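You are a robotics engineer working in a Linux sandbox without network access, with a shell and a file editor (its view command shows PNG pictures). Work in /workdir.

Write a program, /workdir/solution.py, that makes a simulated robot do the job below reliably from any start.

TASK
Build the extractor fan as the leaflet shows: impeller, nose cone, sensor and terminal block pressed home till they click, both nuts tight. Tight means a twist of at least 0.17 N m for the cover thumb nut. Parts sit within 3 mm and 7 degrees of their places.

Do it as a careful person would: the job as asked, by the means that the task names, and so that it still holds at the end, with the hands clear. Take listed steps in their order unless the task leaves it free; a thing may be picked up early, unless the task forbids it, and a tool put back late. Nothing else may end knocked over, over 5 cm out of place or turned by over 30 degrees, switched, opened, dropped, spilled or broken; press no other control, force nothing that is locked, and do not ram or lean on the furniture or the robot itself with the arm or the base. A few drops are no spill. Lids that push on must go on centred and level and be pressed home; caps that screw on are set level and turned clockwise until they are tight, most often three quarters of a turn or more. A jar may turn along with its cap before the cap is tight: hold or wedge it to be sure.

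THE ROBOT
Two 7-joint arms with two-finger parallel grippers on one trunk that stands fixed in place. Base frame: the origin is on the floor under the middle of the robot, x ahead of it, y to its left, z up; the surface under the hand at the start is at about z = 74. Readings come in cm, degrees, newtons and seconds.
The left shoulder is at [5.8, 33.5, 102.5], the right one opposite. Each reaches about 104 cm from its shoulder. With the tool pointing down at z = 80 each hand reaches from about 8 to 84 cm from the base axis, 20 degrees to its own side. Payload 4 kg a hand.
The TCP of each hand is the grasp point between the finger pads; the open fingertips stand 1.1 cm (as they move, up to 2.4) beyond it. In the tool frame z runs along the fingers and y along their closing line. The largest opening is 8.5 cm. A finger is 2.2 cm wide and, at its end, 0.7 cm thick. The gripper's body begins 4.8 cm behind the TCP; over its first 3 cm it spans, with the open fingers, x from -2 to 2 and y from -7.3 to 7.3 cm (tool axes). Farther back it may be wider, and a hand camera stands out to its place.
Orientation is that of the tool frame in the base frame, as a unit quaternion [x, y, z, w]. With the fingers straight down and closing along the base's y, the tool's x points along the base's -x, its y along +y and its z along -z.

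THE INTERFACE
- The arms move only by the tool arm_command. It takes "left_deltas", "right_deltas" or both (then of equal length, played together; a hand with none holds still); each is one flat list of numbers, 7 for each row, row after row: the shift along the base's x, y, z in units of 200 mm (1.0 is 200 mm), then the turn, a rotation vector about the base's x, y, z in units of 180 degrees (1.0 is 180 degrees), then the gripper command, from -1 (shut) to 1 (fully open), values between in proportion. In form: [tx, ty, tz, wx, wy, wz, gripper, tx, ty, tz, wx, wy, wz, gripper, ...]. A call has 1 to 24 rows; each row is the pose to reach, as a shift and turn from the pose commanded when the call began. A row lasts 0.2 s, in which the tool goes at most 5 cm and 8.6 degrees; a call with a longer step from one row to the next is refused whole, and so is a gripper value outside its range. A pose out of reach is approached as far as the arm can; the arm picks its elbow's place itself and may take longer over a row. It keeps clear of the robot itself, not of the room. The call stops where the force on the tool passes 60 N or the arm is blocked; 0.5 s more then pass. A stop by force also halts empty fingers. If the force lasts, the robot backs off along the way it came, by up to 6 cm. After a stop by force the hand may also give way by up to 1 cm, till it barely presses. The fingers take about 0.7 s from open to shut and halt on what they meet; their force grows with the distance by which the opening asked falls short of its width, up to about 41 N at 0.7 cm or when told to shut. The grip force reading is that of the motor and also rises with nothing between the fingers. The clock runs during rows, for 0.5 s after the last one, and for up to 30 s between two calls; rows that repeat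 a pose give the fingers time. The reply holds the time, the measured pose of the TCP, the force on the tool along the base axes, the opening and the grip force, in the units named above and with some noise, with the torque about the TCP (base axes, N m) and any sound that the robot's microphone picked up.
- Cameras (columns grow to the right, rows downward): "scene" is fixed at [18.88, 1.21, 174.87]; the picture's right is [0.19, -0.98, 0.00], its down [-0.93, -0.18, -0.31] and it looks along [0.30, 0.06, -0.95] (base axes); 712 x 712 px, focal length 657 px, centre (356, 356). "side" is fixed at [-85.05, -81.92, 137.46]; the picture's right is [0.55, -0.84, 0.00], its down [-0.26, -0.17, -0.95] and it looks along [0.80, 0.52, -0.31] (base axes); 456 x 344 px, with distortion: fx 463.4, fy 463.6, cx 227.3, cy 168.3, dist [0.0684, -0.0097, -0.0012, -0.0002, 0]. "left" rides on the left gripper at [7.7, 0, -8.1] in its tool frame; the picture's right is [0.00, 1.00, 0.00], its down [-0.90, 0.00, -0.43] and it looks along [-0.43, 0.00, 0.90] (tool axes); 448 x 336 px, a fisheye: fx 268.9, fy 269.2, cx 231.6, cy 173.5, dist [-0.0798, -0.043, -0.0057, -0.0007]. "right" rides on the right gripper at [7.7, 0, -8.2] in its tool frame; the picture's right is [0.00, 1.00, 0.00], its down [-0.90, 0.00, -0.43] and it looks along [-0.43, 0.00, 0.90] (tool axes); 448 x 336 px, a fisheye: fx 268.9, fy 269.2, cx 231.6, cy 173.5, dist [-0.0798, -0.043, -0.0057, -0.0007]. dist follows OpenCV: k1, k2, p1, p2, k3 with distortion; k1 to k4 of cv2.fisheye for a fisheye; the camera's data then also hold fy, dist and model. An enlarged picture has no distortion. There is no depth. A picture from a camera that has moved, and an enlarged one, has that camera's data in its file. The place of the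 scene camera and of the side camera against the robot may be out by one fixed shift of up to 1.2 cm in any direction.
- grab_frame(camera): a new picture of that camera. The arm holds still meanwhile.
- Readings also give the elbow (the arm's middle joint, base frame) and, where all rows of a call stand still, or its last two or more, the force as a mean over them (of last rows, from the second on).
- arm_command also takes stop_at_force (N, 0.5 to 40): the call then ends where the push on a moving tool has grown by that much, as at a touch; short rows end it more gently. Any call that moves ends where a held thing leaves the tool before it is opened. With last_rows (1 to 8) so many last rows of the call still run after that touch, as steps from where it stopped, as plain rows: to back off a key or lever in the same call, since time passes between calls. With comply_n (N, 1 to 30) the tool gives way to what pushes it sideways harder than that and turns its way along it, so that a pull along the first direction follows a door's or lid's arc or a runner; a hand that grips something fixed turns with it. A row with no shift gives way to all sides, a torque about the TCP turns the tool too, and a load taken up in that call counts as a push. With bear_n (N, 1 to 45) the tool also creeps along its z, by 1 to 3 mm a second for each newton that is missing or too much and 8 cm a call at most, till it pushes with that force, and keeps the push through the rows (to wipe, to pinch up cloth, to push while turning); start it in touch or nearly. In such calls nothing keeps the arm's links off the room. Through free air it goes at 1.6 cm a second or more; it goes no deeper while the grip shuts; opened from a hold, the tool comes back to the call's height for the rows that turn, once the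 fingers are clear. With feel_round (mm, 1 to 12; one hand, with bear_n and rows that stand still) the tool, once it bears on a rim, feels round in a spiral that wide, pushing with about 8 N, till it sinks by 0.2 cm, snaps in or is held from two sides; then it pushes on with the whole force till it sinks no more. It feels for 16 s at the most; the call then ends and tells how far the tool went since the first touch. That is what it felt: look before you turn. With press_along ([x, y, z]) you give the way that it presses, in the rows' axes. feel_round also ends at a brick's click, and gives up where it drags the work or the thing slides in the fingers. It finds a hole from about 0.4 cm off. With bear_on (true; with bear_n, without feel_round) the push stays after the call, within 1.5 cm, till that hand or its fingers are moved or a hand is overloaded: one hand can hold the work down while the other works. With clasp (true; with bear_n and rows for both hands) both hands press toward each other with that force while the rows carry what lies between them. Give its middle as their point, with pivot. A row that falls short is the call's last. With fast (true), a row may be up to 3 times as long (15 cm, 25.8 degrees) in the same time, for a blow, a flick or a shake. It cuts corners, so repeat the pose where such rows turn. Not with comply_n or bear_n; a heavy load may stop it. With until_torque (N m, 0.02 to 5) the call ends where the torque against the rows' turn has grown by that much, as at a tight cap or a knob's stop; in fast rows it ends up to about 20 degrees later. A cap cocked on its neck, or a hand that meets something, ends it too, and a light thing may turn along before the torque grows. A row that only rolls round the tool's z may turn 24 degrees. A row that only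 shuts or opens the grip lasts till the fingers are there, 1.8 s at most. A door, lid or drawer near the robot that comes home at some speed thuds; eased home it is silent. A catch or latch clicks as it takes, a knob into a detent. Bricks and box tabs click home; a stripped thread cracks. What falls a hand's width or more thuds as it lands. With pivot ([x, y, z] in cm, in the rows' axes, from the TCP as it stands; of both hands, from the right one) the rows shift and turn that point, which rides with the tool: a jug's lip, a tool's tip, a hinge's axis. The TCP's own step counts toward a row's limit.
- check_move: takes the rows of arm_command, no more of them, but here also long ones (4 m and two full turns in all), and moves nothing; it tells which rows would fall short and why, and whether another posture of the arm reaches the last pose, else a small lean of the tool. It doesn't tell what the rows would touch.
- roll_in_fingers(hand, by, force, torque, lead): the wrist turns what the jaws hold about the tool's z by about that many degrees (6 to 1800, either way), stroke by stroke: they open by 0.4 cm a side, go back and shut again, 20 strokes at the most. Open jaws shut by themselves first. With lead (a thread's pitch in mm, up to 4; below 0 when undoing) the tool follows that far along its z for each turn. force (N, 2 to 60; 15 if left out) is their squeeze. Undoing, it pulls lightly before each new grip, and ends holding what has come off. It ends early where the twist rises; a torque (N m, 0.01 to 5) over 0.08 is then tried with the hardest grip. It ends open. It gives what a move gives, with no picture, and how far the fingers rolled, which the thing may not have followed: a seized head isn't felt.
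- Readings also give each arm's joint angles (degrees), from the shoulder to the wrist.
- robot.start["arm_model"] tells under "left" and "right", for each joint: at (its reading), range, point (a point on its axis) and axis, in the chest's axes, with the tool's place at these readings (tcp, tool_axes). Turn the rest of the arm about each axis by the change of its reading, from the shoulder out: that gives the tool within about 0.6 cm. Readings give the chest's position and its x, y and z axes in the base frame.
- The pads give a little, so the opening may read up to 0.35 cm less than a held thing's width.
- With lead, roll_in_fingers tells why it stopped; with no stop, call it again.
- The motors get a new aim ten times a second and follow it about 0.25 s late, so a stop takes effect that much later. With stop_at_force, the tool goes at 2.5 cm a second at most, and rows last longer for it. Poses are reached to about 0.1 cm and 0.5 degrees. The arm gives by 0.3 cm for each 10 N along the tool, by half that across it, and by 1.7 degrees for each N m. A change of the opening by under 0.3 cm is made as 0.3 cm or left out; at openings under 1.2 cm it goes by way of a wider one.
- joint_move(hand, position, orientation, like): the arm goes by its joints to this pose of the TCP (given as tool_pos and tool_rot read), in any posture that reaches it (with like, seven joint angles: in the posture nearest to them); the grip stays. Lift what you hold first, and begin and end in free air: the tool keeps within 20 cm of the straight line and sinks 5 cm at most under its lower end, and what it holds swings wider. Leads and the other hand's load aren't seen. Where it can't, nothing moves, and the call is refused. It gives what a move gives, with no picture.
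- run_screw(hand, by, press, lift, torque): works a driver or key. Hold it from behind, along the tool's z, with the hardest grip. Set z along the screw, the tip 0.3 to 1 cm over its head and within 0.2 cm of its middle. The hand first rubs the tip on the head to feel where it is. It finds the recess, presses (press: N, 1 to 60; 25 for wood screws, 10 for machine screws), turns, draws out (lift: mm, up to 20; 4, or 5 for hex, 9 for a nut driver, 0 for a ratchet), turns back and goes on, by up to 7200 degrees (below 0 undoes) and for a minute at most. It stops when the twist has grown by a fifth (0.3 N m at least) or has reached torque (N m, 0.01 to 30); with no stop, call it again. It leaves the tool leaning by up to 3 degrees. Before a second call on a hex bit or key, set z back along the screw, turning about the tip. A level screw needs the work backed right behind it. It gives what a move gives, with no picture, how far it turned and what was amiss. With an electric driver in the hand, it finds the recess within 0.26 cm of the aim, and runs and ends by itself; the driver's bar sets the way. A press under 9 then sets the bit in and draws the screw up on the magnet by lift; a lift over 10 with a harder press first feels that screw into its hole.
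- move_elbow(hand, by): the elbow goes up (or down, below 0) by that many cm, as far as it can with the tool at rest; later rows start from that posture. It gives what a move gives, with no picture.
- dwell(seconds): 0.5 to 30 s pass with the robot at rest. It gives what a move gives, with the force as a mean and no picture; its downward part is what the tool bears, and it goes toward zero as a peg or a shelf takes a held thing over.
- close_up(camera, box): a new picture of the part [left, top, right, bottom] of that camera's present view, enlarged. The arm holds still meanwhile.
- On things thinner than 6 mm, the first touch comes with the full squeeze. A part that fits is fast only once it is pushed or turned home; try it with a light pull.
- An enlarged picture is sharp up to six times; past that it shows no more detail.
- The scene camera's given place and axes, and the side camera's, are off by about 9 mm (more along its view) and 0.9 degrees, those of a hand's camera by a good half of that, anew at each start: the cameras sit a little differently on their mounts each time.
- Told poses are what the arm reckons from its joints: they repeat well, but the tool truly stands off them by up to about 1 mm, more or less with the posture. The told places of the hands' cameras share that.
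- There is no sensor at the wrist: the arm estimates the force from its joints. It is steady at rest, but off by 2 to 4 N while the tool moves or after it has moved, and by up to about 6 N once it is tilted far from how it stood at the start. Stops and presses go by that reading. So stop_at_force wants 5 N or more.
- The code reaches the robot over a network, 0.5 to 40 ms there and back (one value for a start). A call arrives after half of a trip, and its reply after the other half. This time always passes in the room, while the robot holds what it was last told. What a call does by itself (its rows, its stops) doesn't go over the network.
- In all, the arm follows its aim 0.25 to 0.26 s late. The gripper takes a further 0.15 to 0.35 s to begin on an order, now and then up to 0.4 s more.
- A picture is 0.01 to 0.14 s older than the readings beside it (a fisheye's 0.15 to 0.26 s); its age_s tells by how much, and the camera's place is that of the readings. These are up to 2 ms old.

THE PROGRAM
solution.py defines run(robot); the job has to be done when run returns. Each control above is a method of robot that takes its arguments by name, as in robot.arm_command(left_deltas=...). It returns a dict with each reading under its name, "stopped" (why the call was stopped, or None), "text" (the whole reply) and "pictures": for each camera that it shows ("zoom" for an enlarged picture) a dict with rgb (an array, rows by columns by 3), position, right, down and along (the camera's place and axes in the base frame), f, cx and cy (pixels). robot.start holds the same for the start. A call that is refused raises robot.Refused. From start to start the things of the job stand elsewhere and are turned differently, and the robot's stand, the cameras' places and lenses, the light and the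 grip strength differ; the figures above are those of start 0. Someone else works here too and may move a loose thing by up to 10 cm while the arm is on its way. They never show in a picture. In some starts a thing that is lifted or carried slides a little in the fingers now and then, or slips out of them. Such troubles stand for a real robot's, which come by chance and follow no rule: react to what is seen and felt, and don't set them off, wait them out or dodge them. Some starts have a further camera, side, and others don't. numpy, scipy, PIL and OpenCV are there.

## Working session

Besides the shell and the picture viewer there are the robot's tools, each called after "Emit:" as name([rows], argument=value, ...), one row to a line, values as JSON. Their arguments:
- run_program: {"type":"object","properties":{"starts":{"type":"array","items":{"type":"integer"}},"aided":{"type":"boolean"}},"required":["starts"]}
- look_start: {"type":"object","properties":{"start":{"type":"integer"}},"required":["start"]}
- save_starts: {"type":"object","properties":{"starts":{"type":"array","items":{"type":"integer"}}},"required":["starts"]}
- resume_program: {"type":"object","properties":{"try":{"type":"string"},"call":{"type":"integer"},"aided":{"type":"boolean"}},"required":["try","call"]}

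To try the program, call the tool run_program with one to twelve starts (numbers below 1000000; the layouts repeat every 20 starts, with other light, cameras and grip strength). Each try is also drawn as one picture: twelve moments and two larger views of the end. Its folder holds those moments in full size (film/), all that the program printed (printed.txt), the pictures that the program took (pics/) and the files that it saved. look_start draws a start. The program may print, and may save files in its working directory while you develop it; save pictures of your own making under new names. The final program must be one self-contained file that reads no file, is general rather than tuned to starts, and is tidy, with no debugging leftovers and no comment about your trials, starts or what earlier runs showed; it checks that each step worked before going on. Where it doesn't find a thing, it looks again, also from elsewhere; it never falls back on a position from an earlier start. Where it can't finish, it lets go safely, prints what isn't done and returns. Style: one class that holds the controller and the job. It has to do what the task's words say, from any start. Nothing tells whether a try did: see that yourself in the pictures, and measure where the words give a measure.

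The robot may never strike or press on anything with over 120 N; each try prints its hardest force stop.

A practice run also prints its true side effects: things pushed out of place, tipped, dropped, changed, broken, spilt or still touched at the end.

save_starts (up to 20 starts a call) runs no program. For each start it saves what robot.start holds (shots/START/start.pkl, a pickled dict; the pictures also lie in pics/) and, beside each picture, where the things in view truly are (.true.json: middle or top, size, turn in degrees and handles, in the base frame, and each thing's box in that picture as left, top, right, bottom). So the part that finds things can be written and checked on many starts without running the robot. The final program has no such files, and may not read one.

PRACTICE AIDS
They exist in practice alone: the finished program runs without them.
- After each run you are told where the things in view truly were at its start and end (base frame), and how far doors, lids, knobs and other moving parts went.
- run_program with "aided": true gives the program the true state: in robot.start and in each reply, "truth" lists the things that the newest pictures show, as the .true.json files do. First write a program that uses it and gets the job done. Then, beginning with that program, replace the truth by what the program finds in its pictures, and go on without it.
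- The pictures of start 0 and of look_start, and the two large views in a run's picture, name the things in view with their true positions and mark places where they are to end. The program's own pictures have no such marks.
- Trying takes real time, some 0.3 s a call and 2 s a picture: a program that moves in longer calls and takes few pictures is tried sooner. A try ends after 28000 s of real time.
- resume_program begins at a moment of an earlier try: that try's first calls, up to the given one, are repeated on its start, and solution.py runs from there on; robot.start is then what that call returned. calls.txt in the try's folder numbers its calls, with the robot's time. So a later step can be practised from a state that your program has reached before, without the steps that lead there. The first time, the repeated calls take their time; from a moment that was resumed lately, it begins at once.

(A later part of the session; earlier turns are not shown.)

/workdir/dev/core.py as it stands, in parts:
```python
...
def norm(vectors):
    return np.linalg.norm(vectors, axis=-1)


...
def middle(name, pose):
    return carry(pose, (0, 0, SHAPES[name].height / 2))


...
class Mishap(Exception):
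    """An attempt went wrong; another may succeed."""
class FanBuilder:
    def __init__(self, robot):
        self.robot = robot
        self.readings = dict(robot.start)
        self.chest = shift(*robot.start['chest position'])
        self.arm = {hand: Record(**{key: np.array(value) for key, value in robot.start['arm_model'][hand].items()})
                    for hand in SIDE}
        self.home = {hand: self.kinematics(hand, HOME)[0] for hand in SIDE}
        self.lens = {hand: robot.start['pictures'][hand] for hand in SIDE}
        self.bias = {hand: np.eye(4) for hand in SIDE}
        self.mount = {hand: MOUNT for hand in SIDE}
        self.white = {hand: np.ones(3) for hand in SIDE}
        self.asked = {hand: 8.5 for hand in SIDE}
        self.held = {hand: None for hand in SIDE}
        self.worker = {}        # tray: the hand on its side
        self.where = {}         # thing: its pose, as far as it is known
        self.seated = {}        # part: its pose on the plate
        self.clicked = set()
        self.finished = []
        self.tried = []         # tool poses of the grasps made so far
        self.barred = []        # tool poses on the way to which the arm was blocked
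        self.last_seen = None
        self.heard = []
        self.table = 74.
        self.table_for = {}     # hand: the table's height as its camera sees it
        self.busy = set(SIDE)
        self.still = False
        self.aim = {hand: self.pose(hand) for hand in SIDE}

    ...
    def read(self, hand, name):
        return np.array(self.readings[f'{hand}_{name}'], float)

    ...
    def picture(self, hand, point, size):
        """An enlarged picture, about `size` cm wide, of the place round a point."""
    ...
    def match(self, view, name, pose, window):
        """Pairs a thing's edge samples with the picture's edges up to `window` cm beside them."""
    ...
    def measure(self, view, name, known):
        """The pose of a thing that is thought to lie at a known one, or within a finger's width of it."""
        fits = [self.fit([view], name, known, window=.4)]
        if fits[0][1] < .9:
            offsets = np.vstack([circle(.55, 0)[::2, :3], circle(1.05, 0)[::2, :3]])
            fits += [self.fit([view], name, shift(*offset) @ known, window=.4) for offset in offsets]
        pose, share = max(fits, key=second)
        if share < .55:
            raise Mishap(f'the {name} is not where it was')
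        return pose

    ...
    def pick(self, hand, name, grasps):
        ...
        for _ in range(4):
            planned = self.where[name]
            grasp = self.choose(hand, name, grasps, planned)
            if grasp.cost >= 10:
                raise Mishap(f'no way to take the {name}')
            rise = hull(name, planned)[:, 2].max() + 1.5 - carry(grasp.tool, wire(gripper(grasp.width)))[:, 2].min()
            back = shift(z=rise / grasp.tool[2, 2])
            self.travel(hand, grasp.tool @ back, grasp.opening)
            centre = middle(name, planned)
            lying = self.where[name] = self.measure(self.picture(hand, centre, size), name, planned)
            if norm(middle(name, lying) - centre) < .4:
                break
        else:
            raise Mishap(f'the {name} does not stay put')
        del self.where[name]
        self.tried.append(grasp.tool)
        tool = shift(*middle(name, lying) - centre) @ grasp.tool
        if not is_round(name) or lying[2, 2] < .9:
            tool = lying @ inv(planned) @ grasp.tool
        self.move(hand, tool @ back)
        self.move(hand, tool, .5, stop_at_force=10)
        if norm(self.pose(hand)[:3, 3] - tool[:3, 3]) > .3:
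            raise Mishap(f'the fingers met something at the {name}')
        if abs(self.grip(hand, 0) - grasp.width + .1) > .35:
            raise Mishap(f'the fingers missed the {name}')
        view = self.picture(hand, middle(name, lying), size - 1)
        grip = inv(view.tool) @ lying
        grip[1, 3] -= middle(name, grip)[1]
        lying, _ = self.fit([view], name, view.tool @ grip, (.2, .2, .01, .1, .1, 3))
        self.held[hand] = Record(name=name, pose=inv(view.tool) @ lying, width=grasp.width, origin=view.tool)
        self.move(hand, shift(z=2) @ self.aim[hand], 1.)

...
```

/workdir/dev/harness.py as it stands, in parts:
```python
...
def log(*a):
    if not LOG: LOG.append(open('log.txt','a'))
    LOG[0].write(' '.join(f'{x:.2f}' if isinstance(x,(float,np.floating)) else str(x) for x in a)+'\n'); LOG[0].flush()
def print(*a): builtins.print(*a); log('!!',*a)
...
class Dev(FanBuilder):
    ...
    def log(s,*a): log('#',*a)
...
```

```bash
cd /workdir && grep -h "^# " runs/052_start221/log.txt | sed -n 20,80p; grep -n "def measure" -A12 dev/harness.py
```

```text
# fit[take_stock] first nut 0.82 [ 0.09 -0.    0.  ] [0.  0.  0.1] 
# scan[<genexpr>] second nut [0.73 0.4  0.29] 
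# fit[take_stock] second nut 0.68 [ 0.03 -0.12  0.  ] [-0.   0.   0.2] 
# scan[<genexpr>] impeller [1.54 1.08 0.65] 
# fit[take_stock] impeller 0.88 [0.03 0.   0.  ] [ 0.  -0.   0.4] 
# scan[<genexpr>] timer board [0.77 0.69 0.52] 
# fit[take_stock] timer board 0.63 [ 0.18 -0.14  0.  ] [ 0.   0.  -0.3] 
# scan[<genexpr>] terminal block [1.78 0.87 0.52] 
# fit[take_stock] terminal block 0.63 [-0.04  0.    0.  ] [ 0.  -0.   0.1] 
# scan[<genexpr>] capacitor [1.17 0.88 0.44] 
# fit[take_stock] capacitor 0.64 [-0.07  0.01  0.  ] [-0.   0.   6.2] 
# scan[<genexpr>] sensor [1.65 1.24 1.09] 
# fit[take_stock] sensor 0.91 [ 0.07 -0.04 -0.  ] [ 0.  -0.  -0.4] 
# scan[<genexpr>] motor [0.85 0.61 0.4 ] 
# fit[take_stock] motor 0.51 [0.19 0.01 0.  ] [ 0.  -0.  -7.6] 
# scan[<genexpr>] nose cone [0.96 0.52 0.17] 
# fit[take_stock] nose cone 0.99 [-0.02 -0.01  0.  ] [-0.   0.   4.2] 
# MARK install motor 60 t 140.90 cpu 55.30
# choose present left motor seating_grasps 1.13 open 5.20 hd -8 lean 0 strain 0.00
# choose pick left motor seating_grasps 1.13 open 5.20 hd -8 lean 0 strain 0.00
# fit[pick] motor 0.90 [ 0.02  0.04 -0.  ] [ 0.   0.  -1.5] 
# fit[pick] motor 0.90 [ 0.03 -0.    0.  ] [0. 0. 0.] 
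# MARK insert 70 t 156.10 cpu 58.00
# fit[check_load] motor 0.84 [0. 0. 0.] [ 0.1  0.1 -0. ] 
# LOAD motor 
# fit[check_plate] plate 0.75 [ 0.02  0.02 -0.  ] [-0.  -0.1 -0. ] 
# fit[standing_proud] motor 0.91 [0.01 0.03 0.01] [-0.2 -0.  -0. ] 
# fit[standing_proud] motor 0.91 [ 0.01  0.03 -0.59] [-0.2 -0.1 -0. ] 
# MARK install impeller 85 t 177.20 cpu 59.86
# choose present left impeller seating_grasps 0.55 open 4.18 hd 37 lean 0 strain 0.00
# choose pick left impeller seating_grasps 0.55 open 4.18 hd 37 lean 0 strain 0.00
# fit[pick] impeller 0.86 [ 0.01 -0.    0.  ] [-0.   0.  -0.2] 
# fit[pick] impeller 0.87 [-0.01  0.01 -0.  ] [-0.  -0.  -0.1] 
# MARK insert 95 t 192.60 cpu 62.53
# fit[check_load] impeller 0.83 [ 0.01  0.   -0.  ] [-0.1  0.1 -0.1] 
# LOAD impeller 
# fit[check_plate] plate 0.72 [-0.02 -0.01 -0.  ] [ 0. -0.  0.] 
# fit[standing_proud] impeller 0.84 [ 0.03 -0.    0.09] [ 0.   0.5 -0.1] 
# fit[standing_proud] impeller 0.84 [ 0.03 -0.   -0.51] [ 0.   0.5 -0.1] 
# MARK install nose cone 120 t 230.60 cpu 64.51
# choose present left nose cone seating_grasps 0.45 open 3.60 hd -11 lean 0 strain 0.00
# choose pick left nose cone seating_grasps 0.45 open 3.60 hd -11 lean 0 strain 0.00
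# fit[pick] nose cone LOST 0.11 
# scan[find_plate] plate [0.62 0.21] 
# fit[find_plate] plate 0.79 [ 0.01 -0.03  0.  ] [-0.  -0.  -0.9] 
# scan[look_again] parts tray [0.98 0.62] 
# fit[look_again] parts tray 1.00 [-0.01  0.27 -0.01] [ 0.   0.  -0.3] 
# scan[<genexpr>] timer board [0.76 0.67 0.5 ] 
# fit[take_stock] timer board 0.71 [ 0.27 -0.15 -0.  ] [-0.   0.  -0.5] 
# scan[<genexpr>] terminal block [1.77 0.9  0.82] 
# fit[take_stock] terminal block 0.61 [-0.03  0.    0.  ] [ 0.  -0.   0.5] 
# scan[<genexpr>] capacitor [1.16 0.82 0.32] 
# fit[take_stock] capacitor 0.64 [-0.05  0.01  0.  ] [-0.   0.   6.2] 
# scan[<genexpr>] sensor [1.64 1.21 1.12] 
# fit[take_stock] sensor 0.88 [ 0.09 -0.04 -0.  ] [ 0.  -0.  -0.1] 
# scan[<genexpr>] nose cone [0.93 0.53 0.5 ] 
# MARK install nose cone 132 t 263.70 cpu 81.35
# scan[<genexpr>] nose cone [0.93 0.49 0.35] 
# scan[<genexpr>] nose cone [0.83 0.47 0.47] 
# scan[<genexpr>] nose cone [0.41 0.37 0.37] 
# scan[<genexpr>] nose cone [0.85 0.43 0.43] 
89:    def measure(s,view,name,known):
90-        s.tries=[]; who=traceback.extract_stack(limit=2)[0].name
91-        try: p=super().measure(view,name,known)
92-        except Mishap: s.log(f'fit[{who}]',name,'LOST',max(s.tries),s.err(name,known)); s.draw(view,name,known); raise
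93-        s.log(f'fit[{who}]',name,float(max(s.tries)),middle(name,p)-middle(name,known),turn_between(known,p).round(1),s.err(name,p)); s.draw(view,name,p); return p
94-    def check_load(s,hand):
95-        super().check_load(hand); l=s.held[hand]; s.log('LOAD',l.name,s.err(l.name,s.pose(hand)@l.pose))
96-    def marks(s,*a):
97-        r=super().marks(*a); s.log('marks',r); return r
98-    def choose(s,hand,name,grasps,pose):
99-        g=super().choose(hand,name,grasps,pose); who=traceback.extract_stack(limit=2)[0].name
100-        if who!='<lambda>' and hasattr(g,'tool'): s.log('choose',who,hand,name,grasps.__name__,g.cost,'open',g.opening,'hd',round(azimuth(g.tool[:,0])),'lean',round(np.degrees(np.arcsin(g.tool[2,0]))),'strain',s.strain(hand,g.tool))
101-        return g
```

```bash
cd /workdir && cat > /tmp/st.py <<'E'
import glob,re,collections,numpy as np
d=collections.defaultdict(list); lost=collections.defaultdict(list)
for f in sorted(glob.glob('runs/0[345]*_start*/log.txt')):
    n=int(f.split('/')[1][:3])
    if n<40: continue
    for l in open(f):
        m=re.match(r'# fit\[(pick|check_plate|find_top|check_load|standing_proud)\] ([a-z ]+?) (LOST )?(\d\.\d+)',l)
        if m:
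            (lost if m[3] else d)[(m[1],m[2])].append(float(m[4]))
for k in sorted(d): 
    v=np.sort(d[k]); print(k,len(v),v[:6],np.median(v).round(2))
print()
for k in sorted(lost): print('LOST',k,np.sort(lost[k]))
E
python3 /tmp/st.py
```

```text
('check_load', 'capacitor') 27 [0.75 0.79 0.8  0.81 0.82 0.82] 0.88
('check_load', 'cover') 32 [0.33 0.4  0.93 0.94 0.94 0.94] 0.95
('check_load', 'first nut') 36 [0.39 0.43 0.44 0.49 0.54 0.55] 0.85
('check_load', 'impeller') 31 [0.76 0.76 0.77 0.78 0.78 0.79] 0.83
('check_load', 'motor') 36 [0.72 0.73 0.83 0.84 0.85 0.85] 0.86
('check_load', 'nose cone') 27 [0.72 0.82 0.82 0.82 0.84 0.85] 0.9
('check_load', 'second nut') 28 [0.63 0.65 0.66 0.71 0.72 0.72] 0.79
('check_load', 'sensor') 33 [0.65 0.67 0.69 0.71 0.72 0.75] 0.84
('check_load', 'terminal block') 38 [0.49 0.54 0.54 0.57 0.62 0.64] 0.8
('check_load', 'timer board') 32 [0.28 0.44 0.49 0.6  0.62 0.69] 0.86
('check_plate', 'cover') 287 [0.75 0.8  0.83 0.84 0.84 0.84] 0.97
('check_plate', 'plate') 230 [0.59 0.61 0.62 0.65 0.65 0.66] 0.8
('find_top', 'capacitor') 27 [0.94 0.94 0.95 0.95 0.95 0.96] 0.98
('find_top', 'sensor') 82 [0.71 0.81 0.86 0.88 0.89 0.89] 0.97
('find_top', 'terminal block') 150 [0.75 0.84 0.84 0.85 0.87 0.88] 0.99
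('pick', 'capacitor') 54 [0.72 0.75 0.77 0.79 0.79 0.79] 0.9
('pick', 'cover') 64 [0.9  0.92 0.92 0.92 0.93 0.93] 0.95
('pick', 'first nut') 70 [0.   0.62 0.65 0.66 0.66 0.68] 0.81
('pick', 'impeller') 86 [0.78 0.83 0.83 0.83 0.84 0.84] 0.88
('pick', 'motor') 110 [0.56 0.64 0.74 0.75 0.78 0.78] 0.88
('pick', 'nose cone') 78 [0.57 0.61 0.64 0.69 0.73 0.74] 0.92
('pick', 'second nut') 77 [0.58 0.58 0.59 0.61 0.64 0.64] 0.77
('pick', 'sensor') 132 [0.63 0.66 0.68 0.69 0.71 0.71] 0.86
('pick', 'terminal block') 157 [0.66 0.7  0.71 0.72 0.72 0.72] 0.88
('pick', 'timer board') 57 [0.74 0.78 0.79 0.79 0.82 0.84] 0.88
('standing_proud', 'capacitor') 54 [0.63 0.68 0.89 0.9  0.9  0.92] 0.93
('standing_proud', 'cover') 56 [0.94 0.94 0.94 0.94 0.95 0.95] 0.96
('standing_proud', 'first nut') 238 [0.64 0.66 0.69 0.69 0.7  0.72] 0.87
('standing_proud', 'impeller') 18 [0.74 0.75 0.75 0.75 0.76 0.76] 0.83
('standing_proud', 'motor') 68 [0.41 0.43 0.43 0.43 0.45 0.46] 0.88
('standing_proud', 'second nut') 224 [0.55 0.56 0.56 0.59 0.59 0.6 ] 0.75
('standing_proud', 'sensor') 2 [0.97 0.97] 0.97
('standing_proud', 'terminal block') 10 [0.8  0.8  0.89 0.91 0.91 0.92] 0.92
('standing_proud', 'timer board') 56 [0.31 0.4  0.44 0.5  0.55 0.55] 0.64

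LOST ('find_top', 'terminal block') [0.35]
LOST ('pick', 'cover') [0.2]
LOST ('pick', 'first nut') [0.22 0.24]
LOST ('pick', 'impeller') [0.09]
LOST ('pick', 'motor') [0.11 0.14 0.17]
LOST ('pick', 'nose cone') [0.11 0.17 0.25 0.43 0.51]
LOST ('pick', 'second nut') [0.21 0.38]
LOST ('pick', 'sensor') [0.32]
LOST ('pick', 'terminal block') [0.22]
```

```bash
cd /workdir && cat > /tmp/st.py <<'E'
import glob,re,collections,numpy as np
d=collections.defaultdict(list)
for f in sorted(glob.glob('runs/0[2345]*_start*/log.txt')):
    n=int(f.split('/')[1][:3])
    if n<38: continue
    prev=None
    for l in open(f):
        m=re.match(r'# fit\[(check_load|standing_proud)\] ([a-z ]+?) (LOST )?(\d\.\d+)',l)
        if m:
            k=(m[1],m[2]); v=float(m[4])
            if prev==k: d[k][-1]=max(d[k][-1],(v,f.split('/')[1]))
            else: d[k].append((v,f.split('/')[1]))
            prev=k
        else: prev=None
for k in sorted(d): 
    v=sorted(d[k]); print(k,len(v),v[:4],v[len(v)//2][0])
E
python3 /tmp/st.py
```

```text
('check_load', 'capacitor') 27 [(0.75, '046_start115'), (0.79, '052_start217'), (0.8, '052_start214'), (0.81, '052_start215')] 0.88
('check_load', 'cover') 28 [(0.93, '046_start115'), (0.94, '042_start21'), (0.94, '049_start209'), (0.94, '052_start217')] 0.95
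('check_load', 'first nut') 28 [(0.75, '052_start216'), (0.76, '046_start110'), (0.77, '046_start108'), (0.79, '042_start21')] 0.88
('check_load', 'impeller') 31 [(0.76, '043_start30'), (0.76, '045_start101'), (0.77, '052_start224'), (0.78, '046_start113')] 0.83
('check_load', 'motor') 36 [(0.83, '039_start24'), (0.83, '046_start115'), (0.84, '052_start221'), (0.85, '040_start23')] 0.87
('check_load', 'nose cone') 27 [(0.72, '046_start115'), (0.82, '045_start101'), (0.82, '052_start214'), (0.82, '052_start215')] 0.9
('check_load', 'second nut') 28 [(0.63, '052_start221'), (0.65, '046_start114'), (0.66, '046_start113'), (0.71, '052_start214')] 0.79
('check_load', 'sensor') 27 [(0.71, '049_start209'), (0.75, '052_start218'), (0.76, '052_start216'), (0.77, '052_start224')] 0.85
('check_load', 'terminal block') 29 [(0.64, '052_start214'), (0.66, '049_start209'), (0.69, '046_start114'), (0.69, '050_start209')] 0.82
('check_load', 'timer board') 27 [(0.49, '046_start104'), (0.69, '046_start108'), (0.84, '049_start207'), (0.84, '052_start215')] 0.86
('standing_proud', 'capacitor') 27 [(0.9, '052_start226'), (0.92, '046_start110'), (0.92, '046_start113'), (0.92, '049_start206')] 0.94
('standing_proud', 'cover') 28 [(0.94, '052_start224'), (0.94, '052_start226'), (0.95, '042_start21'), (0.95, '046_start105')] 0.96
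('standing_proud', 'first nut') 119 [(0.66, '046_start115'), (0.7, '052_start227'), (0.72, '052_start227'), (0.74, '046_start115')] 0.88
('standing_proud', 'impeller') 9 [(0.75, '052_start226'), (0.76, '045_start101'), (0.76, '046_start112'), (0.81, '052_start214')] 0.83
('standing_proud', 'motor') 36 [(0.79, '046_start104'), (0.82, '052_start219'), (0.84, '049_start209'), (0.85, '038_start25')] 0.89
('standing_proud', 'second nut') 112 [(0.59, '052_start227'), (0.6, '046_start108'), (0.61, '046_start112'), (0.62, '046_start106')] 0.76
('standing_proud', 'sensor') 1 [(0.97, '046_start109')] 0.97
('standing_proud', 'terminal block') 5 [(0.8, '052_start213'), (0.91, '046_start111'), (0.92, '046_start105'), (0.98, '052_start226')] 0.92
('standing_proud', 'timer board') 28 [(0.44, '046_start108'), (0.88, '046_start108'), (0.89, '046_start104'), (0.95, '049_start206')] 0.98
```

```bash
cd /workdir/dev && cat > /tmp/e.py <<'E'
s=open('core.py').read()
def rep(a,b):
    global s
    assert s.count(a)==1,(a,s.count(a)); s=s.replace(a,b)
rep("""        if share < .55:
            raise Mishap(f'the {name} is not where it was')""","""        if share < (.5 if name == 'plate' else .55):
            raise Mishap(f'the {name} is not where it was')""")
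rep("""            centre = middle(name, planned)
            lying = self.where[name] = self.measure(self.picture(hand, centre, size), name, planned)
            if norm(middle(name, lying) - centre) < .4:
                break
        else:
            raise Mishap(f'the {name} does not stay put')
        del self.where[name]
        self.tried.append(grasp.tool)
""","""            self.tried.append(grasp.tool)
            centre = middle(name, planned)
            lying = self.where[name] = self.measure(self.picture(hand, centre, size), name, planned)
            if norm(middle(name, lying) - centre) < .4:
                break
            self.tried.pop()
        else:
            raise Mishap(f'the {name} does not stay put')
        del self.where[name]
""")
rep("# tool poses of the grasps made so far","# tool poses of the grasps tried so far")
open('core.py','w').write(s)
E
python3 /tmp/e.py && cp core.py core_v13.py && cd .. && (time OMP_NUM_THREADS=1 timeout 550 python3 dev/mock.py "range(0,2)" 2>&1 | tail -12); cp dev/core.py solution.py; python3 -c "import solution"; python3 -m pyflakes solution.py 2>&1 | head; awk 'length>120' solution.py | wc -l
```

```text
0/0 t=605 y=52/47 unw=2 The fan is built. | 
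1/1 t=566 y=53/53 unw=0 The fan is built. | 
python3.13: No module named pyflakes
0
real	1m18.167s
user	1m16.952s
sys	0m0.121s
```

Emit:
run_program(starts=[300,301,302,303,304,305,306,307,308,309,310,311])

```text
start 300: the program ran to its end; ended at 1104 s after 449 calls; force stops 0; side effects: none; picture: runs/053_start300/film.png
truly, at the start (base frame, cm): fan back plate middle [41.8, 0.3, 78.1], turned -76.0 degrees; fan motor middle [35.1, 22.1, 76.3], turned -88.0 degrees; timer board middle [52.1, 22.8, 76.5], turned -88.0 degrees; capacitor middle [53.2, 26.5, 76.3], turned 18.0 degrees; fan cover middle [48.4, -25.7, 78.6], turned 172.0 degrees; impeller middle [34.6, 32.9, 75.7], turned -161.0 degrees; nose cone middle [41.4, 24.6, 75.1], turned 37.0 degrees; humidity sensor middle [43.0, 37.3, 75.0], turned -102.0 degrees; terminal block middle [49.9, 31.3, 75.0], turned 28.0 degrees; cover thumb nut middle [33.4, -16.5, 75.5], turned -1.0 degrees; cover thumb nut middle [31.8, -30.0, 75.5], turned -60.0 degrees; fan cover tray middle [44.3, -26.1, 74.6], turned -101.0 degrees; fan parts tray middle [44.4, 28.5, 74.7], turned -88.0 degrees; fan leaflet middle [78.0, 11.9, 87.3], turned -104.0 degrees
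truly, at the end (base frame, cm): fan back plate middle [42.0, 0.1, 78.1], turned -76.0 degrees; fan motor middle [42.0, 0.0, 76.4], turned -94.0 degrees; timer board middle [44.7, -5.9, 76.6], turned -76.0 degrees; capacitor middle [36.1, 5.1, 76.4], turned -11.0 degrees; fan cover middle [42.0, 0.1, 78.7], turned -76.0 degrees; impeller middle [42.0, 0.0, 78.5], turned -169.0 degrees; nose cone middle [42.0, 0.0, 80.0], turned 31.0 degrees; humidity sensor middle [40.9, 6.4, 76.2], turned 104.0 degrees; terminal block middle [35.8, -1.5, 76.0], turned 104.0 degrees; cover thumb nut middle [46.6, 7.8, 82.4], turned 31.0 degrees; cover thumb nut middle [37.4, -7.7, 82.4], turned 3.0 degrees; fan parts tray middle [44.4, 28.5, 74.7], turned -88.0 degrees; fan cover tray middle [44.3, -26.1, 74.6], turned -101.0 degrees
Trouble: the terminal block is not where it was.
The fan is built.

start 301: the program ran to its end; ended at 1091 s after 450 calls; force stops 0; side effects: none; picture: runs/053_start301/film.png
truly, at the start (base frame, cm): fan back plate middle [50.8, 11.0, 78.1], turned -95.0 degrees; fan motor middle [43.3, 33.7, 76.3], turned -25.0 degrees; timer board middle [61.0, 31.6, 76.5], turned -90.0 degrees; capacitor middle [62.5, 39.3, 76.3], turned 84.0 degrees; fan cover middle [58.5, -13.8, 78.6], turned -91.0 degrees; impeller middle [49.1, 43.3, 75.7], turned 74.0 degrees; nose cone middle [53.7, 34.5, 75.1], turned 93.0 degrees; humidity sensor middle [60.9, 35.0, 75.0], turned -171.0 degrees; terminal block middle [64.5, 45.7, 75.0], turned 81.0 degrees; cover thumb nut middle [42.9, -12.7, 75.5], turned -32.0 degrees; cover thumb nut middle [42.1, -3.8, 75.5], turned 138.0 degrees; fan parts tray middle [53.6, 37.6, 74.7], turned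 -90.0 degrees; fan cover tray middle [55.0, -13.7, 74.6], turned -91.0 degrees
truly, at the end (base frame, cm): fan back plate middle [50.9, 10.9, 78.1], turned -94.0 degrees; fan motor middle [50.9, 10.9, 76.4], turned -27.0 degrees; timer board middle [51.6, 4.5, 76.6], turned -94.0 degrees; capacitor middle [46.9, 17.6, 76.4], turned 9.0 degrees; fan cover middle [50.9, 10.9, 78.7], turned -94.0 degrees; impeller middle [50.9, 10.9, 78.5], turned 47.0 degrees; nose cone middle [50.9, 10.9, 80.0], turned 92.0 degrees; humidity sensor middle [51.9, 17.3, 76.2], turned -94.0 degrees; terminal block middle [44.5, 11.4, 76.0], turned 86.0 degrees; cover thumb nut middle [44.0, 5.0, 82.4], turned 32.0 degrees; cover thumb nut middle [57.7, 16.8, 82.4], turned 94.0 degrees; fan parts tray middle [53.6, 37.6, 74.7], turned -90.0 degrees
The fan is built.

start 302: the program ran to its end; ended at 1054 s after 432 calls; force stops 0; side effects: none; picture: runs/053_start302/film.png
truly, at the start (base frame, cm): fan back plate middle [46.6, -5.2, 78.1], turned -86.0 degrees; fan motor middle [40.7, 11.0, 76.3], turned -146.0 degrees; timer board middle [57.1, 12.2, 76.5], turned -89.0 degrees; capacitor middle [56.2, 23.2, 76.3], turned 101.0 degrees; fan cover middle [51.5, -38.9, 78.6], turned -92.0 degrees; impeller middle [41.3, 25.0, 75.7], turned 103.0 degrees; nose cone middle [50.2, 23.7, 75.1], turned -97.0 degrees; humidity sensor middle [58.5, 8.2, 75.0], turned -135.0 degrees; terminal block middle [51.0, 9.5, 75.0], turned 20.0 degrees; cover thumb nut middle [38.2, -33.9, 75.5], turned -92.0 degrees; cover thumb nut middle [36.4, -38.2, 75.5], turned 132.0 degrees; fan parts tray middle [49.5, 18.2, 74.7], turned -89.0 degrees; fan cover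 tray middle [48.0, -38.8, 74.6], turned -92.0 degrees; fan leaflet middle [75.7, -19.3, 87.3], turned -91.0 degrees
truly, at the end (base frame, cm): fan back plate middle [46.6, -5.4, 78.1], turned -87.0 degrees; fan motor middle [46.6, -5.4, 76.4], turned -149.0 degrees; timer board middle [48.2, -11.7, 76.6], turned -87.0 degrees; capacitor middle [41.8, 0.6, 76.4], turned 79.0 degrees; fan cover middle [46.6, -5.4, 78.7], turned -87.0 degrees; impeller middle [46.6, -5.4, 78.5], turned 107.0 degrees; nose cone middle [46.6, -5.4, 80.0], turned -102.0 degrees; humidity sensor middle [46.7, 1.0, 76.2], turned -87.0 degrees; terminal block middle [40.2, -5.8, 76.0], turned 93.0 degrees; cover thumb nut middle [40.5, -12.2, 82.4], turned -44.0 degrees; cover thumb nut middle [52.6, 1.3, 82.4], turned -176.0 degrees; fan cover tray middle [48.0, -38.8, 74.6], turned -92.0 degrees; fan parts tray middle [49.5, 18.2, 74.7], turned -89.0 degrees
The fan is built.

start 303: the program ran to its end; ended at 1057 s after 421 calls; force stops 0; side effects: none; picture: runs/053_start303/film.png
truly, at the start (base frame, cm): fan back plate middle [53.2, -2.8, 78.1], turned -89.0 degrees; fan motor middle [45.5, 19.0, 76.3], turned -93.0 degrees; timer board middle [62.5, 18.1, 76.5], turned -93.0 degrees; capacitor middle [65.8, 23.4, 76.3], turned -31.0 degrees; fan cover middle [58.9, -33.5, 78.6], turned -85.0 degrees; impeller middle [51.0, 27.5, 75.7], turned -170.0 degrees; nose cone middle [55.4, 17.6, 75.1], turned 147.0 degrees; humidity sensor middle [65.5, 31.2, 75.0], turned -97.0 degrees; terminal block middle [65.1, 14.8, 75.0], turned 5.0 degrees; cover thumb nut middle [41.8, -28.6, 75.5], turned 116.0 degrees; cover thumb nut middle [46.1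, -34.4, 75.5], turned 123.0 degrees; fan parts tray middle [55.3, 24.5, 74.7], turned -93.0 degrees; fan cover tray middle [55.5, -33.8, 74.6], turned -85.0 degrees
truly, at the end (base frame, cm): fan back plate middle [53.3, -2.8, 78.1], turned -88.0 degrees; fan motor middle [53.3, -2.8, 76.4], turned -96.0 degrees; timer board middle [54.7, -9.2, 76.6], turned -88.0 degrees; capacitor middle [48.7, 3.3, 76.4], turned -53.0 degrees; fan cover middle [53.3, -2.8, 78.7], turned -88.0 degrees; impeller middle [53.3, -2.8, 78.5], turned -167.0 degrees; nose cone middle [53.3, -2.8, 80.0], turned 142.0 degrees; humidity sensor middle [53.6, 3.6, 76.2], turned -89.0 degrees; terminal block middle [47.0, -3.0, 76.0], turned 91.0 degrees; cover thumb nut middle [59.5, 3.8, 82.4], turned 161.0 degrees; cover thumb nut middle [47.1, -9.4, 82.4], turned 175.0 degrees; fan cover tray middle [55.5, -33.8, 74.6], turned -85.0 degrees; fan parts tray middle [55.3, 24.5, 74.7], turned -93.0 degrees
The fan is built.

start 304: the program ran to its end; ended at 1074 s after 443 calls; force stops 0; side effects: none; picture: runs/053_start304/film.png
truly, at the start (base frame, cm): fan back plate middle [41.6, 8.7, 78.1], turned -90.0 degrees; fan motor middle [38.1, 28.0, 76.3], turned 73.0 degrees; timer board middle [50.4, 28.9, 76.5], turned -87.0 degrees; capacitor middle [54.6, 34.0, 76.3], turned 126.0 degrees; fan cover middle [47.7, -23.5, 78.6], turned -107.0 degrees; impeller middle [35.3, 38.1, 75.7], turned -87.0 degrees; nose cone middle [46.4, 35.1, 75.1], turned 78.0 degrees; humidity sensor middle [47.4, 31.0, 75.0], turned -129.0 degrees; terminal block middle [50.4, 41.2, 75.0], turned -137.0 degrees; cover thumb nut middle [33.9, -29.0, 75.5], turned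 -129.0 degrees; cover thumb nut middle [35.9, -9.6, 75.5], turned 106.0 degrees; fan parts tray middle [42.6, 34.5, 74.7], turned -87.0 degrees; fan leaflet middle [73.9, 18.0, 87.3], turned -104.0 degrees; fan cover tray middle [44.3, -22.5, 74.6], turned -107.0 degrees
truly, at the end (base frame, cm): fan back plate middle [41.7, 8.7, 78.1], turned -91.0 degrees; fan motor middle [41.7, 8.7, 76.4], turned 66.0 degrees; timer board middle [42.7, 2.3, 76.6], turned -91.0 degrees; capacitor middle [37.3, 15.1, 76.4], turned 86.0 degrees; fan cover middle [41.7, 8.7, 78.7], turned -91.0 degrees; impeller middle [41.7, 8.7, 78.5], turned -89.0 degrees; nose cone middle [41.7, 8.7, 80.0], turned -7.0 degrees; humidity sensor middle [42.3, 15.1, 76.2], turned -91.0 degrees; terminal block middle [35.3, 8.8, 76.0], turned 89.0 degrees; cover thumb nut middle [48.2, 15.0, 82.4], turned -82.0 degrees; cover thumb nut middle [35.1, 2.4, 82.4], turned 151.0 degrees; fan parts tray middle [42.6, 34.5, 74.7], turned -87.0 degrees; fan cover tray middle [44.3, -22.5, 74.6], turned -107.0 degrees
The fan is built.

start 305: the program ran to its end; ended at 1068 s after 422 calls; force stops 0; side effects: none; picture: runs/053_start305/film.png
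truly, at the start (base frame, cm): fan back plate middle [42.7, 1.2, 78.1], turned -94.0 degrees; fan motor middle [34.9, 18.5, 76.3], turned -87.0 degrees; timer board middle [51.9, 19.3, 76.5], turned -87.0 degrees; capacitor middle [47.3, 32.1, 76.3], turned -87.0 degrees; fan cover middle [45.4, -25.1, 78.6], turned -64.0 degrees; impeller middle [39.9, 31.0, 75.7], turned 170.0 degrees; nose cone middle [42.4, 22.5, 75.1], turned 43.0 degrees; humidity sensor middle [54.5, 23.0, 75.0], turned -164.0 degrees; terminal block middle [55.9, 30.8, 75.0], turned -67.0 degrees; cover thumb nut middle [31.3, -27.0, 75.5], turned -64.0 degrees; cover thumb nut middle [33.1, -30.7, 75.5], turned -48.0 degrees; fan parts tray middle [44.1, 25.0, 74.7], turned -87.0 degrees; fan cover tray middle [42.3, -26.7, 74.6], turned -64.0 degrees; fan leaflet middle [77.1, 1.4, 87.3], turned -97.0 degrees
truly, at the end (base frame, cm): fan back plate middle [42.9, 1.0, 78.1], turned -95.0 degrees; fan motor middle [42.9, 1.0, 76.4], turned -86.0 degrees; timer board middle [43.5, -5.5, 76.6], turned -95.0 degrees; capacitor middle [38.9, 7.7, 76.4], turned -116.0 degrees; fan cover middle [42.9, 1.1, 78.7], turned -95.0 degrees; impeller middle [42.9, 1.0, 78.5], turned 165.0 degrees; nose cone middle [42.9, 1.0, 80.0], turned 35.0 degrees; humidity sensor middle [43.9, 7.4, 76.2], turned -94.0 degrees; terminal block middle [36.5, 1.6, 76.0], turned -95.0 degrees; cover thumb nut middle [49.8, 6.9, 82.4], turned -25.0 degrees; cover thumb nut middle [35.9, -4.8, 82.4], turned 52.0 degrees; fan cover tray middle [42.3, -26.7, 74.6], turned -64.0 degrees; fan parts tray middle [44.1, 25.0, 74.7], turned -87.0 degrees
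Trouble: the sensor is not where it was.
The fan is built.

start 306: the program ran to its end; ended at 1124 s after 456 calls; force stops 0; side effects: none; picture: runs/053_start306/film.png
truly, at the start (base frame, cm): fan back plate middle [42.1, -4.1, 78.1], turned -81.0 degrees; fan motor middle [33.5, 19.1, 76.3], turned -93.0 degrees; timer board middle [50.5, 18.4, 76.5], turned -93.0 degrees; capacitor middle [49.2, 26.9, 76.3], turned 141.0 degrees; fan cover middle [47.4, -30.9, 78.6], turned -100.0 degrees; impeller middle [34.8, 31.4, 75.7], turned -18.0 degrees; nose cone middle [44.7, 17.6, 75.1], turned 9.0 degrees; humidity sensor middle [38.0, 21.4, 75.0], turned -110.0 degrees; terminal block middle [41.0, 17.0, 75.0], turned -71.0 degrees; cover thumb nut middle [32.9, -18.2, 75.5], turned 149.0 degrees; cover thumb nut middle [33.3, -35.7, 75.5], turned 161.0 degrees; fan cover tray middle [43.9, -30.2, 74.6], turned -100.0 degrees; fan parts tray middle [43.3, 24.7, 74.7], turned -93.0 degrees; fan leaflet middle [75.8, 4.7, 87.3], turned -93.0 degrees
truly, at the end (base frame, cm): fan back plate middle [42.0, -4.3, 78.1], turned -83.0 degrees; fan motor middle [42.0, -4.4, 76.4], turned -94.0 degrees; timer board middle [44.0, -10.5, 76.6], turned -83.0 degrees; capacitor middle [36.8, 1.4, 76.4], turned 123.0 degrees; fan cover middle [42.1, -4.3, 78.7], turned -84.0 degrees; impeller middle [42.1, -4.4, 78.5], turned -23.0 degrees; nose cone middle [42.0, -4.4, 80.0], turned -23.0 degrees; humidity sensor middle [41.8, 2.1, 76.2], turned 97.0 degrees; terminal block middle [35.7, -5.1, 76.0], turned 97.0 degrees; cover thumb nut middle [47.6, 2.8, 82.4], turned -152.0 degrees; cover thumb nut middle [36.4, -11.4, 82.4],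 turned -154.0 degrees; fan cover tray middle [43.9, -30.2, 74.6], turned -100.0 degrees; fan parts tray middle [43.3, 24.7, 74.7], turned -93.0 degrees
The fan is built.

start 307: the program ran to its end; ended at 1027 s after 416 calls; force stops 0; side effects: none; picture: runs/053_start307/film.png
truly, at the start (base frame, cm): fan back plate middle [40.3, 5.6, 78.1], turned -83.0 degrees; fan motor middle [37.2, 23.7, 76.3], turned -79.0 degrees; timer board middle [53.8, 27.0, 76.5], turned -79.0 degrees; capacitor middle [45.0, 37.9, 76.3], turned -65.0 degrees; fan cover middle [47.6, -22.4, 78.6], turned -89.0 degrees; impeller middle [37.7, 34.0, 75.7], turned -79.0 degrees; nose cone middle [44.5, 25.1, 75.1], turned -79.0 degrees; humidity sensor middle [43.2, 28.8, 75.0], turned -153.0 degrees; terminal block middle [53.5, 33.1, 75.0], turned -13.0 degrees; cover thumb nut middle [34.2, -14.0, 75.5], turned -22.0 degrees; cover thumb nut middle [35.3, -28.4, 75.5], turned -134.0 degrees; fan parts tray middle [45.3, 31.4, 74.7], turned -79.0 degrees; fan cover tray middle [44.1, -22.4, 74.6], turned -89.0 degrees; fan leaflet middle [79.1, -2.3, 87.3], turned -102.0 degrees
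truly, at the end (base frame, cm): fan back plate middle [40.3, 5.4, 78.1], turned -84.0 degrees; fan motor middle [40.3, 5.3, 76.4], turned -81.0 degrees; timer board middle [42.2, -0.9, 76.6], turned -84.0 degrees; capacitor middle [35.2, 11.2, 76.4], turned -93.0 degrees; fan cover middle [40.3, 5.3, 78.7], turned -84.0 degrees; impeller middle [40.3, 5.3, 78.5], turned -81.0 degrees; nose cone middle [40.3, 5.3, 80.0], turned -79.0 degrees; humidity sensor middle [40.1, 11.8, 76.2], turned -84.0 degrees; terminal block middle [34.0, 4.7, 76.0], turned 96.0 degrees; cover thumb nut middle [34.6, -1.7, 82.4], turned 31.0 degrees; cover thumb nut middle [46.0, 12.4, 82.4], turned -88.0 degrees; fan parts tray middle [45.3, 31.4, 74.7], turned -79.0 degrees; fan cover tray middle [44.1, -22.4, 74.6], turned -89.0 degrees
The fan is built.

start 308: the program ran to its end; ended at 1367 s after 571 calls; force stops 0; side effects: none; picture: runs/053_start308/film.png
truly, at the start (base frame, cm): fan back plate middle [41.2, 2.3, 78.1], turned -98.0 degrees; fan motor middle [32.3, 22.8, 76.3], turned -102.0 degrees; timer board middle [50.1, 22.6, 76.5], turned -85.0 degrees; capacitor middle [48.0, 26.0, 76.3], turned -113.0 degrees; fan cover middle [48.6, -22.0, 78.6], turned -88.0 degrees; impeller middle [43.4, 34.2, 75.7], turned -54.0 degrees; nose cone middle [40.6, 21.7, 75.1], turned -85.0 degrees; humidity sensor middle [51.3, 37.0, 75.0], turned -112.0 degrees; terminal block middle [54.0, 28.3, 75.0], turned 147.0 degrees; cover thumb nut middle [33.8, -13.8, 75.5], turned -83.0 degrees; cover thumb nut middle [37.4, -31.2, 75.5], turned 53.0 degrees; fan parts tray middle [42.1, 27.9, 74.7], turned -85.0 degrees; fan cover tray middle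 [45.1, -22.1, 74.6], turned -88.0 degrees; fan leaflet middle [79.5, -1.8, 87.3], turned -94.0 degrees
truly, at the end (base frame, cm): fan back plate middle [41.1, 2.3, 78.1], turned -99.0 degrees; fan motor middle [41.1, 2.2, 76.4], turned 164.0 degrees; timer board middle [41.3, -4.3, 76.6], turned -99.0 degrees; capacitor middle [37.6, 9.2, 76.4], turned -117.0 degrees; fan cover middle [41.1, 2.3, 78.7], turned -99.0 degrees; impeller middle [41.2, 2.2, 78.5], turned -60.0 degrees; nose cone middle [41.1, 2.2, 80.0], turned -86.0 degrees; humidity sensor middle [42.6, 8.5, 76.2], turned -98.0 degrees; terminal block middle [34.9, 3.2, 76.0], turned -99.0 degrees; cover thumb nut middle [48.4, 7.6, 82.4], turned -35.0 degrees; cover thumb nut middle [33.8, -3.1, 82.4], turned 97.0 degrees; fan parts tray middle [42.1, 27.9, 74.7], turned -85.0 degrees; fan cover tray middle [45.1, -22.1, 74.6], turned -88.0 degrees
Trouble: the motor left the fingers.
Trouble: the motor left the fingers.
The fan is built.

start 309: the program ran to its end; ended at 1046 s after 422 calls; force stops 0; side effects: none; picture: runs/053_start309/film.png
truly, at the start (base frame, cm): fan back plate middle [41.5, -7.5, 78.1], turned -89.0 degrees; fan motor middle [42.3, 11.6, 76.3], turned -171.0 degrees; timer board middle [52.3, 11.9, 76.5], turned -88.0 degrees; capacitor middle [55.4, 15.8, 76.3], turned 57.0 degrees; fan cover middle [46.3, -36.5, 78.6], turned -112.0 degrees; impeller middle [34.8, 22.3, 75.7], turned 5.0 degrees; nose cone middle [51.7, 15.4, 75.1], turned -177.0 degrees; humidity sensor middle [45.8, 25.6, 75.0], turned -107.0 degrees; terminal block middle [46.2, 16.7, 75.0], turned 104.0 degrees; cover thumb nut middle [37.9, -27.4, 75.5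], turned -100.0 degrees; cover thumb nut middle [32.1, -35.7, 75.5], turned -112.0 degrees; fan parts tray middle [44.6, 17.7, 74.7], turned -88.0 degrees; fan cover tray middle [43.1, -35.2, 74.6], turned -112.0 degrees; fan leaflet middle [75.6, -19.5, 87.3], turned -100.0 degrees
truly, at the end (base frame, cm): fan back plate middle [41.4, -7.8, 78.1], turned -89.0 degrees; fan motor middle [41.4, -7.8, 76.4], turned -171.0 degrees; timer board middle [42.6, -14.2, 76.6], turned -89.0 degrees; capacitor middle [36.8, -1.5, 76.4], turned 48.0 degrees; fan cover middle [41.4, -7.8, 78.7], turned -89.0 degrees; impeller middle [41.4, -7.8, 78.5], turned 1.0 degrees; nose cone middle [41.4, -7.8, 80.0], turned 176.0 degrees; humidity sensor middle [41.8, -1.4, 76.2], turned -90.0 degrees; terminal block middle [35.0, -7.8, 76.0], turned 91.0 degrees; cover thumb nut middle [35.0, -14.2, 82.4], turned -48.0 degrees; cover thumb nut middle [47.7, -1.3, 82.4], turned -60.0 degrees; fan cover tray middle [43.1, -35.2, 74.6], turned -112.0 degrees; fan parts tray middle [44.6, 17.7, 74.7], turned -88.0 degrees
The fan is built.

start 310: the program ran to its end; ended at 1070 s after 427 calls; force stops 0; side effects: none; picture: runs/053_start310/film.png
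truly, at the start (base frame, cm): fan back plate middle [43.6, 5.2, 78.1], turned -90.0 degrees; fan motor middle [37.4, 23.5, 76.3], turned 152.0 degrees; timer board middle [51.4, 26.3, 76.5], turned -86.0 degrees; capacitor middle [52.3, 32.1, 76.3], turned 57.0 degrees; fan cover middle [46.2, -17.8, 78.6], turned -94.0 degrees; impeller middle [36.2, 35.2, 75.7], turned -86.0 degrees; nose cone middle [43.2, 27.7, 75.1], turned 112.0 degrees; humidity sensor middle [52.5, 40.8, 75.0], turned -82.0 degrees; terminal block middle [56.6, 24.0, 75.0], turned -88.0 degrees; cover thumb nut middle [30.3, -14.7, 75.5], turned -127.0 degrees; cover thumb nut middle [34.3, -26.0, 75.5], turned 73.0 degrees; fan parts tray middle [43.5, 31.8, 74.7], turned -86.0 degrees; fan cover tray middle [42.7, -17.5, 74.6], turned -94.0 degrees; fan leaflet middle [76.4, 18.7, 87.3], turned -103.0 degrees
truly, at the end (base frame, cm): fan back plate middle [43.5, 5.2, 78.1], turned -89.0 degrees; fan motor middle [43.5, 5.2, 76.4], turned 157.0 degrees; timer board middle [44.7, -1.2, 76.6], turned -89.0 degrees; capacitor middle [39.0, 11.5, 76.4], turned 26.0 degrees; fan cover middle [43.5, 5.2, 78.7], turned -90.0 degrees; impeller middle [43.5, 5.1, 78.5], turned -87.0 degrees; nose cone middle [43.5, 5.2, 80.0], turned 114.0 degrees; humidity sensor middle [43.9, 11.6, 76.2], turned -90.0 degrees; terminal block middle [37.1, 5.2, 76.0], turned 91.0 degrees; cover thumb nut middle [49.8, 11.7, 82.4], turned -85.0 degrees; cover thumb nut middle [37.2, -1.2, 82.4], turned 121.0 degrees; fan parts tray middle [43.5, 31.8, 74.7], turned -86.0 degrees; fan cover tray middle [42.7, -17.5, 74.6], turned -94.0 degrees
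The fan is built.

start 311: the program ran to its end; ended at 1026 s after 413 calls; force stops 0; side effects: none; picture: runs/053_start311/film.png
truly, at the start (base frame, cm): fan back plate middle [49.9, -0.1, 78.1], turned -100.0 degrees; fan motor middle [45.3, 23.3, 76.3], turned -79.0 degrees; timer board middle [62.0, 26.6, 76.5], turned -79.0 degrees; capacitor middle [51.6, 23.4, 76.3], turned 64.0 degrees; fan cover middle [55.6, -28.5, 78.6], turned -102.0 degrees; impeller middle [43.4, 35.9, 75.7], turned 151.0 degrees; nose cone middle [52.1, 28.8, 75.1], turned -75.0 degrees; humidity sensor middle [55.1, 32.8, 75.0], turned -135.0 degrees; terminal block middle [63.2, 33.7, 75.0], turned 130.0 degrees; cover thumb nut middle [43.4, -21.3, 75.5], turned -102.0 degrees; cover thumb nut middle [43.3, -31.0, 75.5], turned -135.0 degrees; fan parts tray middle [53.5, 31.0, 74.7], turned -79.0 degrees; fan cover tray middle [52.2, -27.8, 74.6], turned -102.0 degrees
truly, at the end (base frame, cm): fan back plate middle [49.8, -0.2, 78.1], turned -101.0 degrees; fan motor middle [49.9, -0.2, 76.4], turned -97.0 degrees; timer board middle [49.9, -6.7, 76.6], turned -101.0 degrees; capacitor middle [46.6, 6.8, 76.4], turned 28.0 degrees; fan cover middle [49.8, -0.2, 78.7], turned -101.0 degrees; impeller middle [49.8, -0.2, 78.5], turned 145.0 degrees; nose cone middle [49.9, -0.2, 80.0], turned -124.0 degrees; humidity sensor middle [51.5, 6.0, 76.2], turned -100.0 degrees; terminal block middle [43.6, 1.0, 76.0], turned 79.0 degrees; cover thumb nut middle [42.4, -5.3, 82.4], turned -38.0 degrees; cover thumb nut middle [57.3, 4.9, 82.4], turned -80.0 degrees; fan parts tray middle [53.5, 31.0, 74.7], turned -79.0 degrees; fan cover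 tray middle [52.2, -27.8, 74.6], turned -102.0 degrees
The fan is built.
```

```bash
cd /workdir && cmp solution.py dev/core_v13.py && echo same; ls runs/053_start308; head -c 1500 runs/053_start308/calls.txt; echo; for d in runs/053_*; do echo "$d snaps=$(grep -c -i snap $d/calls.txt) thud=$(grep -c -i thud $d/calls.txt) crack=$(grep -c -i crack $d/calls.txt) roll=$(grep -c roll_in $d/calls.txt)"; done; grep roll_in runs/053_start308/calls.txt | cut -c1-400
```

```text
same
calls.txt
film
film.png
pics
printed.txt
solution.py
1 1.2 s arm_command
2 9.5 s joint_move
3 10.2 s arm_command
4 18.2 s joint_move
5 22.8 s arm_command
6 23.8 s dwell
7 23.8 s close_up
8 32.6 s arm_command
9 33.6 s dwell
10 33.7 s close_up
11 36.6 s arm_command
12 37.6 s dwell
13 37.6 s close_up
14 42.3 s arm_command
15 43.3 s dwell
16 43.3 s close_up
17 47.8 s arm_command
18 48.9 s dwell
19 48.9 s close_up
20 51.5 s arm_command
21 52.5 s dwell
22 52.5 s close_up
23 55.2 s arm_command
24 56.2 s dwell
25 56.2 s close_up
26 60.8 s arm_command
27 61.8 s dwell
28 61.8 s close_up
29 67.2 s arm_command
30 68.2 s dwell
31 68.2 s close_up
32 71.3 s arm_command
33 72.0 s arm_command
34 75.0 s joint_move
35 79.1 s arm_command
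36 80.1 s dwell
37 80.1 s close_up
38 88.9 s arm_command
39 89.9 s dwell
40 89.9 s close_up
41 93.4 s arm_command
42 94.4 s dwell
43 94.4 s close_up
44 99.1 s arm_command
45 100.2 s dwell
46 100.2 s close_up
47 104.7 s arm_command
48 105.7 s dwell
49 105.7 s close_up
50 108.2 s arm_command
51 109.2 s dwell
52 109.2 s close_up
53 111.8 s arm_command
54 112.8 s dwell
55 112.8 s close_up
56 117.3 s arm_command
57 118.3 s dwell
58 118.3 s close_up
59 123.6 s arm_command
60 124.7 s dwell
61 124.7 s close_up
62 150.6 s arm_command
63 151.7 s dwell
64 151.7 s close_up
65 153.1 s arm_command
66 156.0 s arm_command
67 157.8 s arm_command
68 158.8 s dwell
69 158.8 s close_up
70 160.0 s arm_command
71 162.7 s arm_command
72 164.2 s arm_command
73 165.5 s arm_command
74 168.1 s arm_command
75 169.1 s dwell
76 169.1 s close_up
runs/053_start300 snaps=0 thud=0 crack=0 roll=8
runs/053_start301 snaps=0 thud=0 crack=0 roll=8
runs/053_start302 snaps=0 thud=0 crack=0 roll=8
runs/053_start303 snaps=0 thud=0 crack=0 roll=8
runs/053_start304 snaps=0 thud=0 crack=0 roll=8
runs/053_start305 snaps=0 thud=0 crack=0 roll=8
runs/053_start306 snaps=0 thud=0 crack=0 roll=8
runs/053_start307 snaps=0 thud=0 crack=0 roll=8
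runs/053_start308 snaps=0 thud=0 crack=0 roll=8
runs/053_start309 snaps=0 thud=0 crack=0 roll=8
runs/053_start310 snaps=0 thud=0 crack=0 roll=8
runs/053_start311 snaps=0 thud=0 crack=0 roll=8
481 972.0 s roll_in_fingers
491 1049.4 s roll_in_fingers
501 1092.3 s roll_in_fingers
510 1114.2 s roll_in_fingers
537 1212.4 s roll_in_fingers
547 1289.0 s roll_in_fingers
557 1332.0 s roll_in_fingers
566 1353.5 s roll_in_fingers
```

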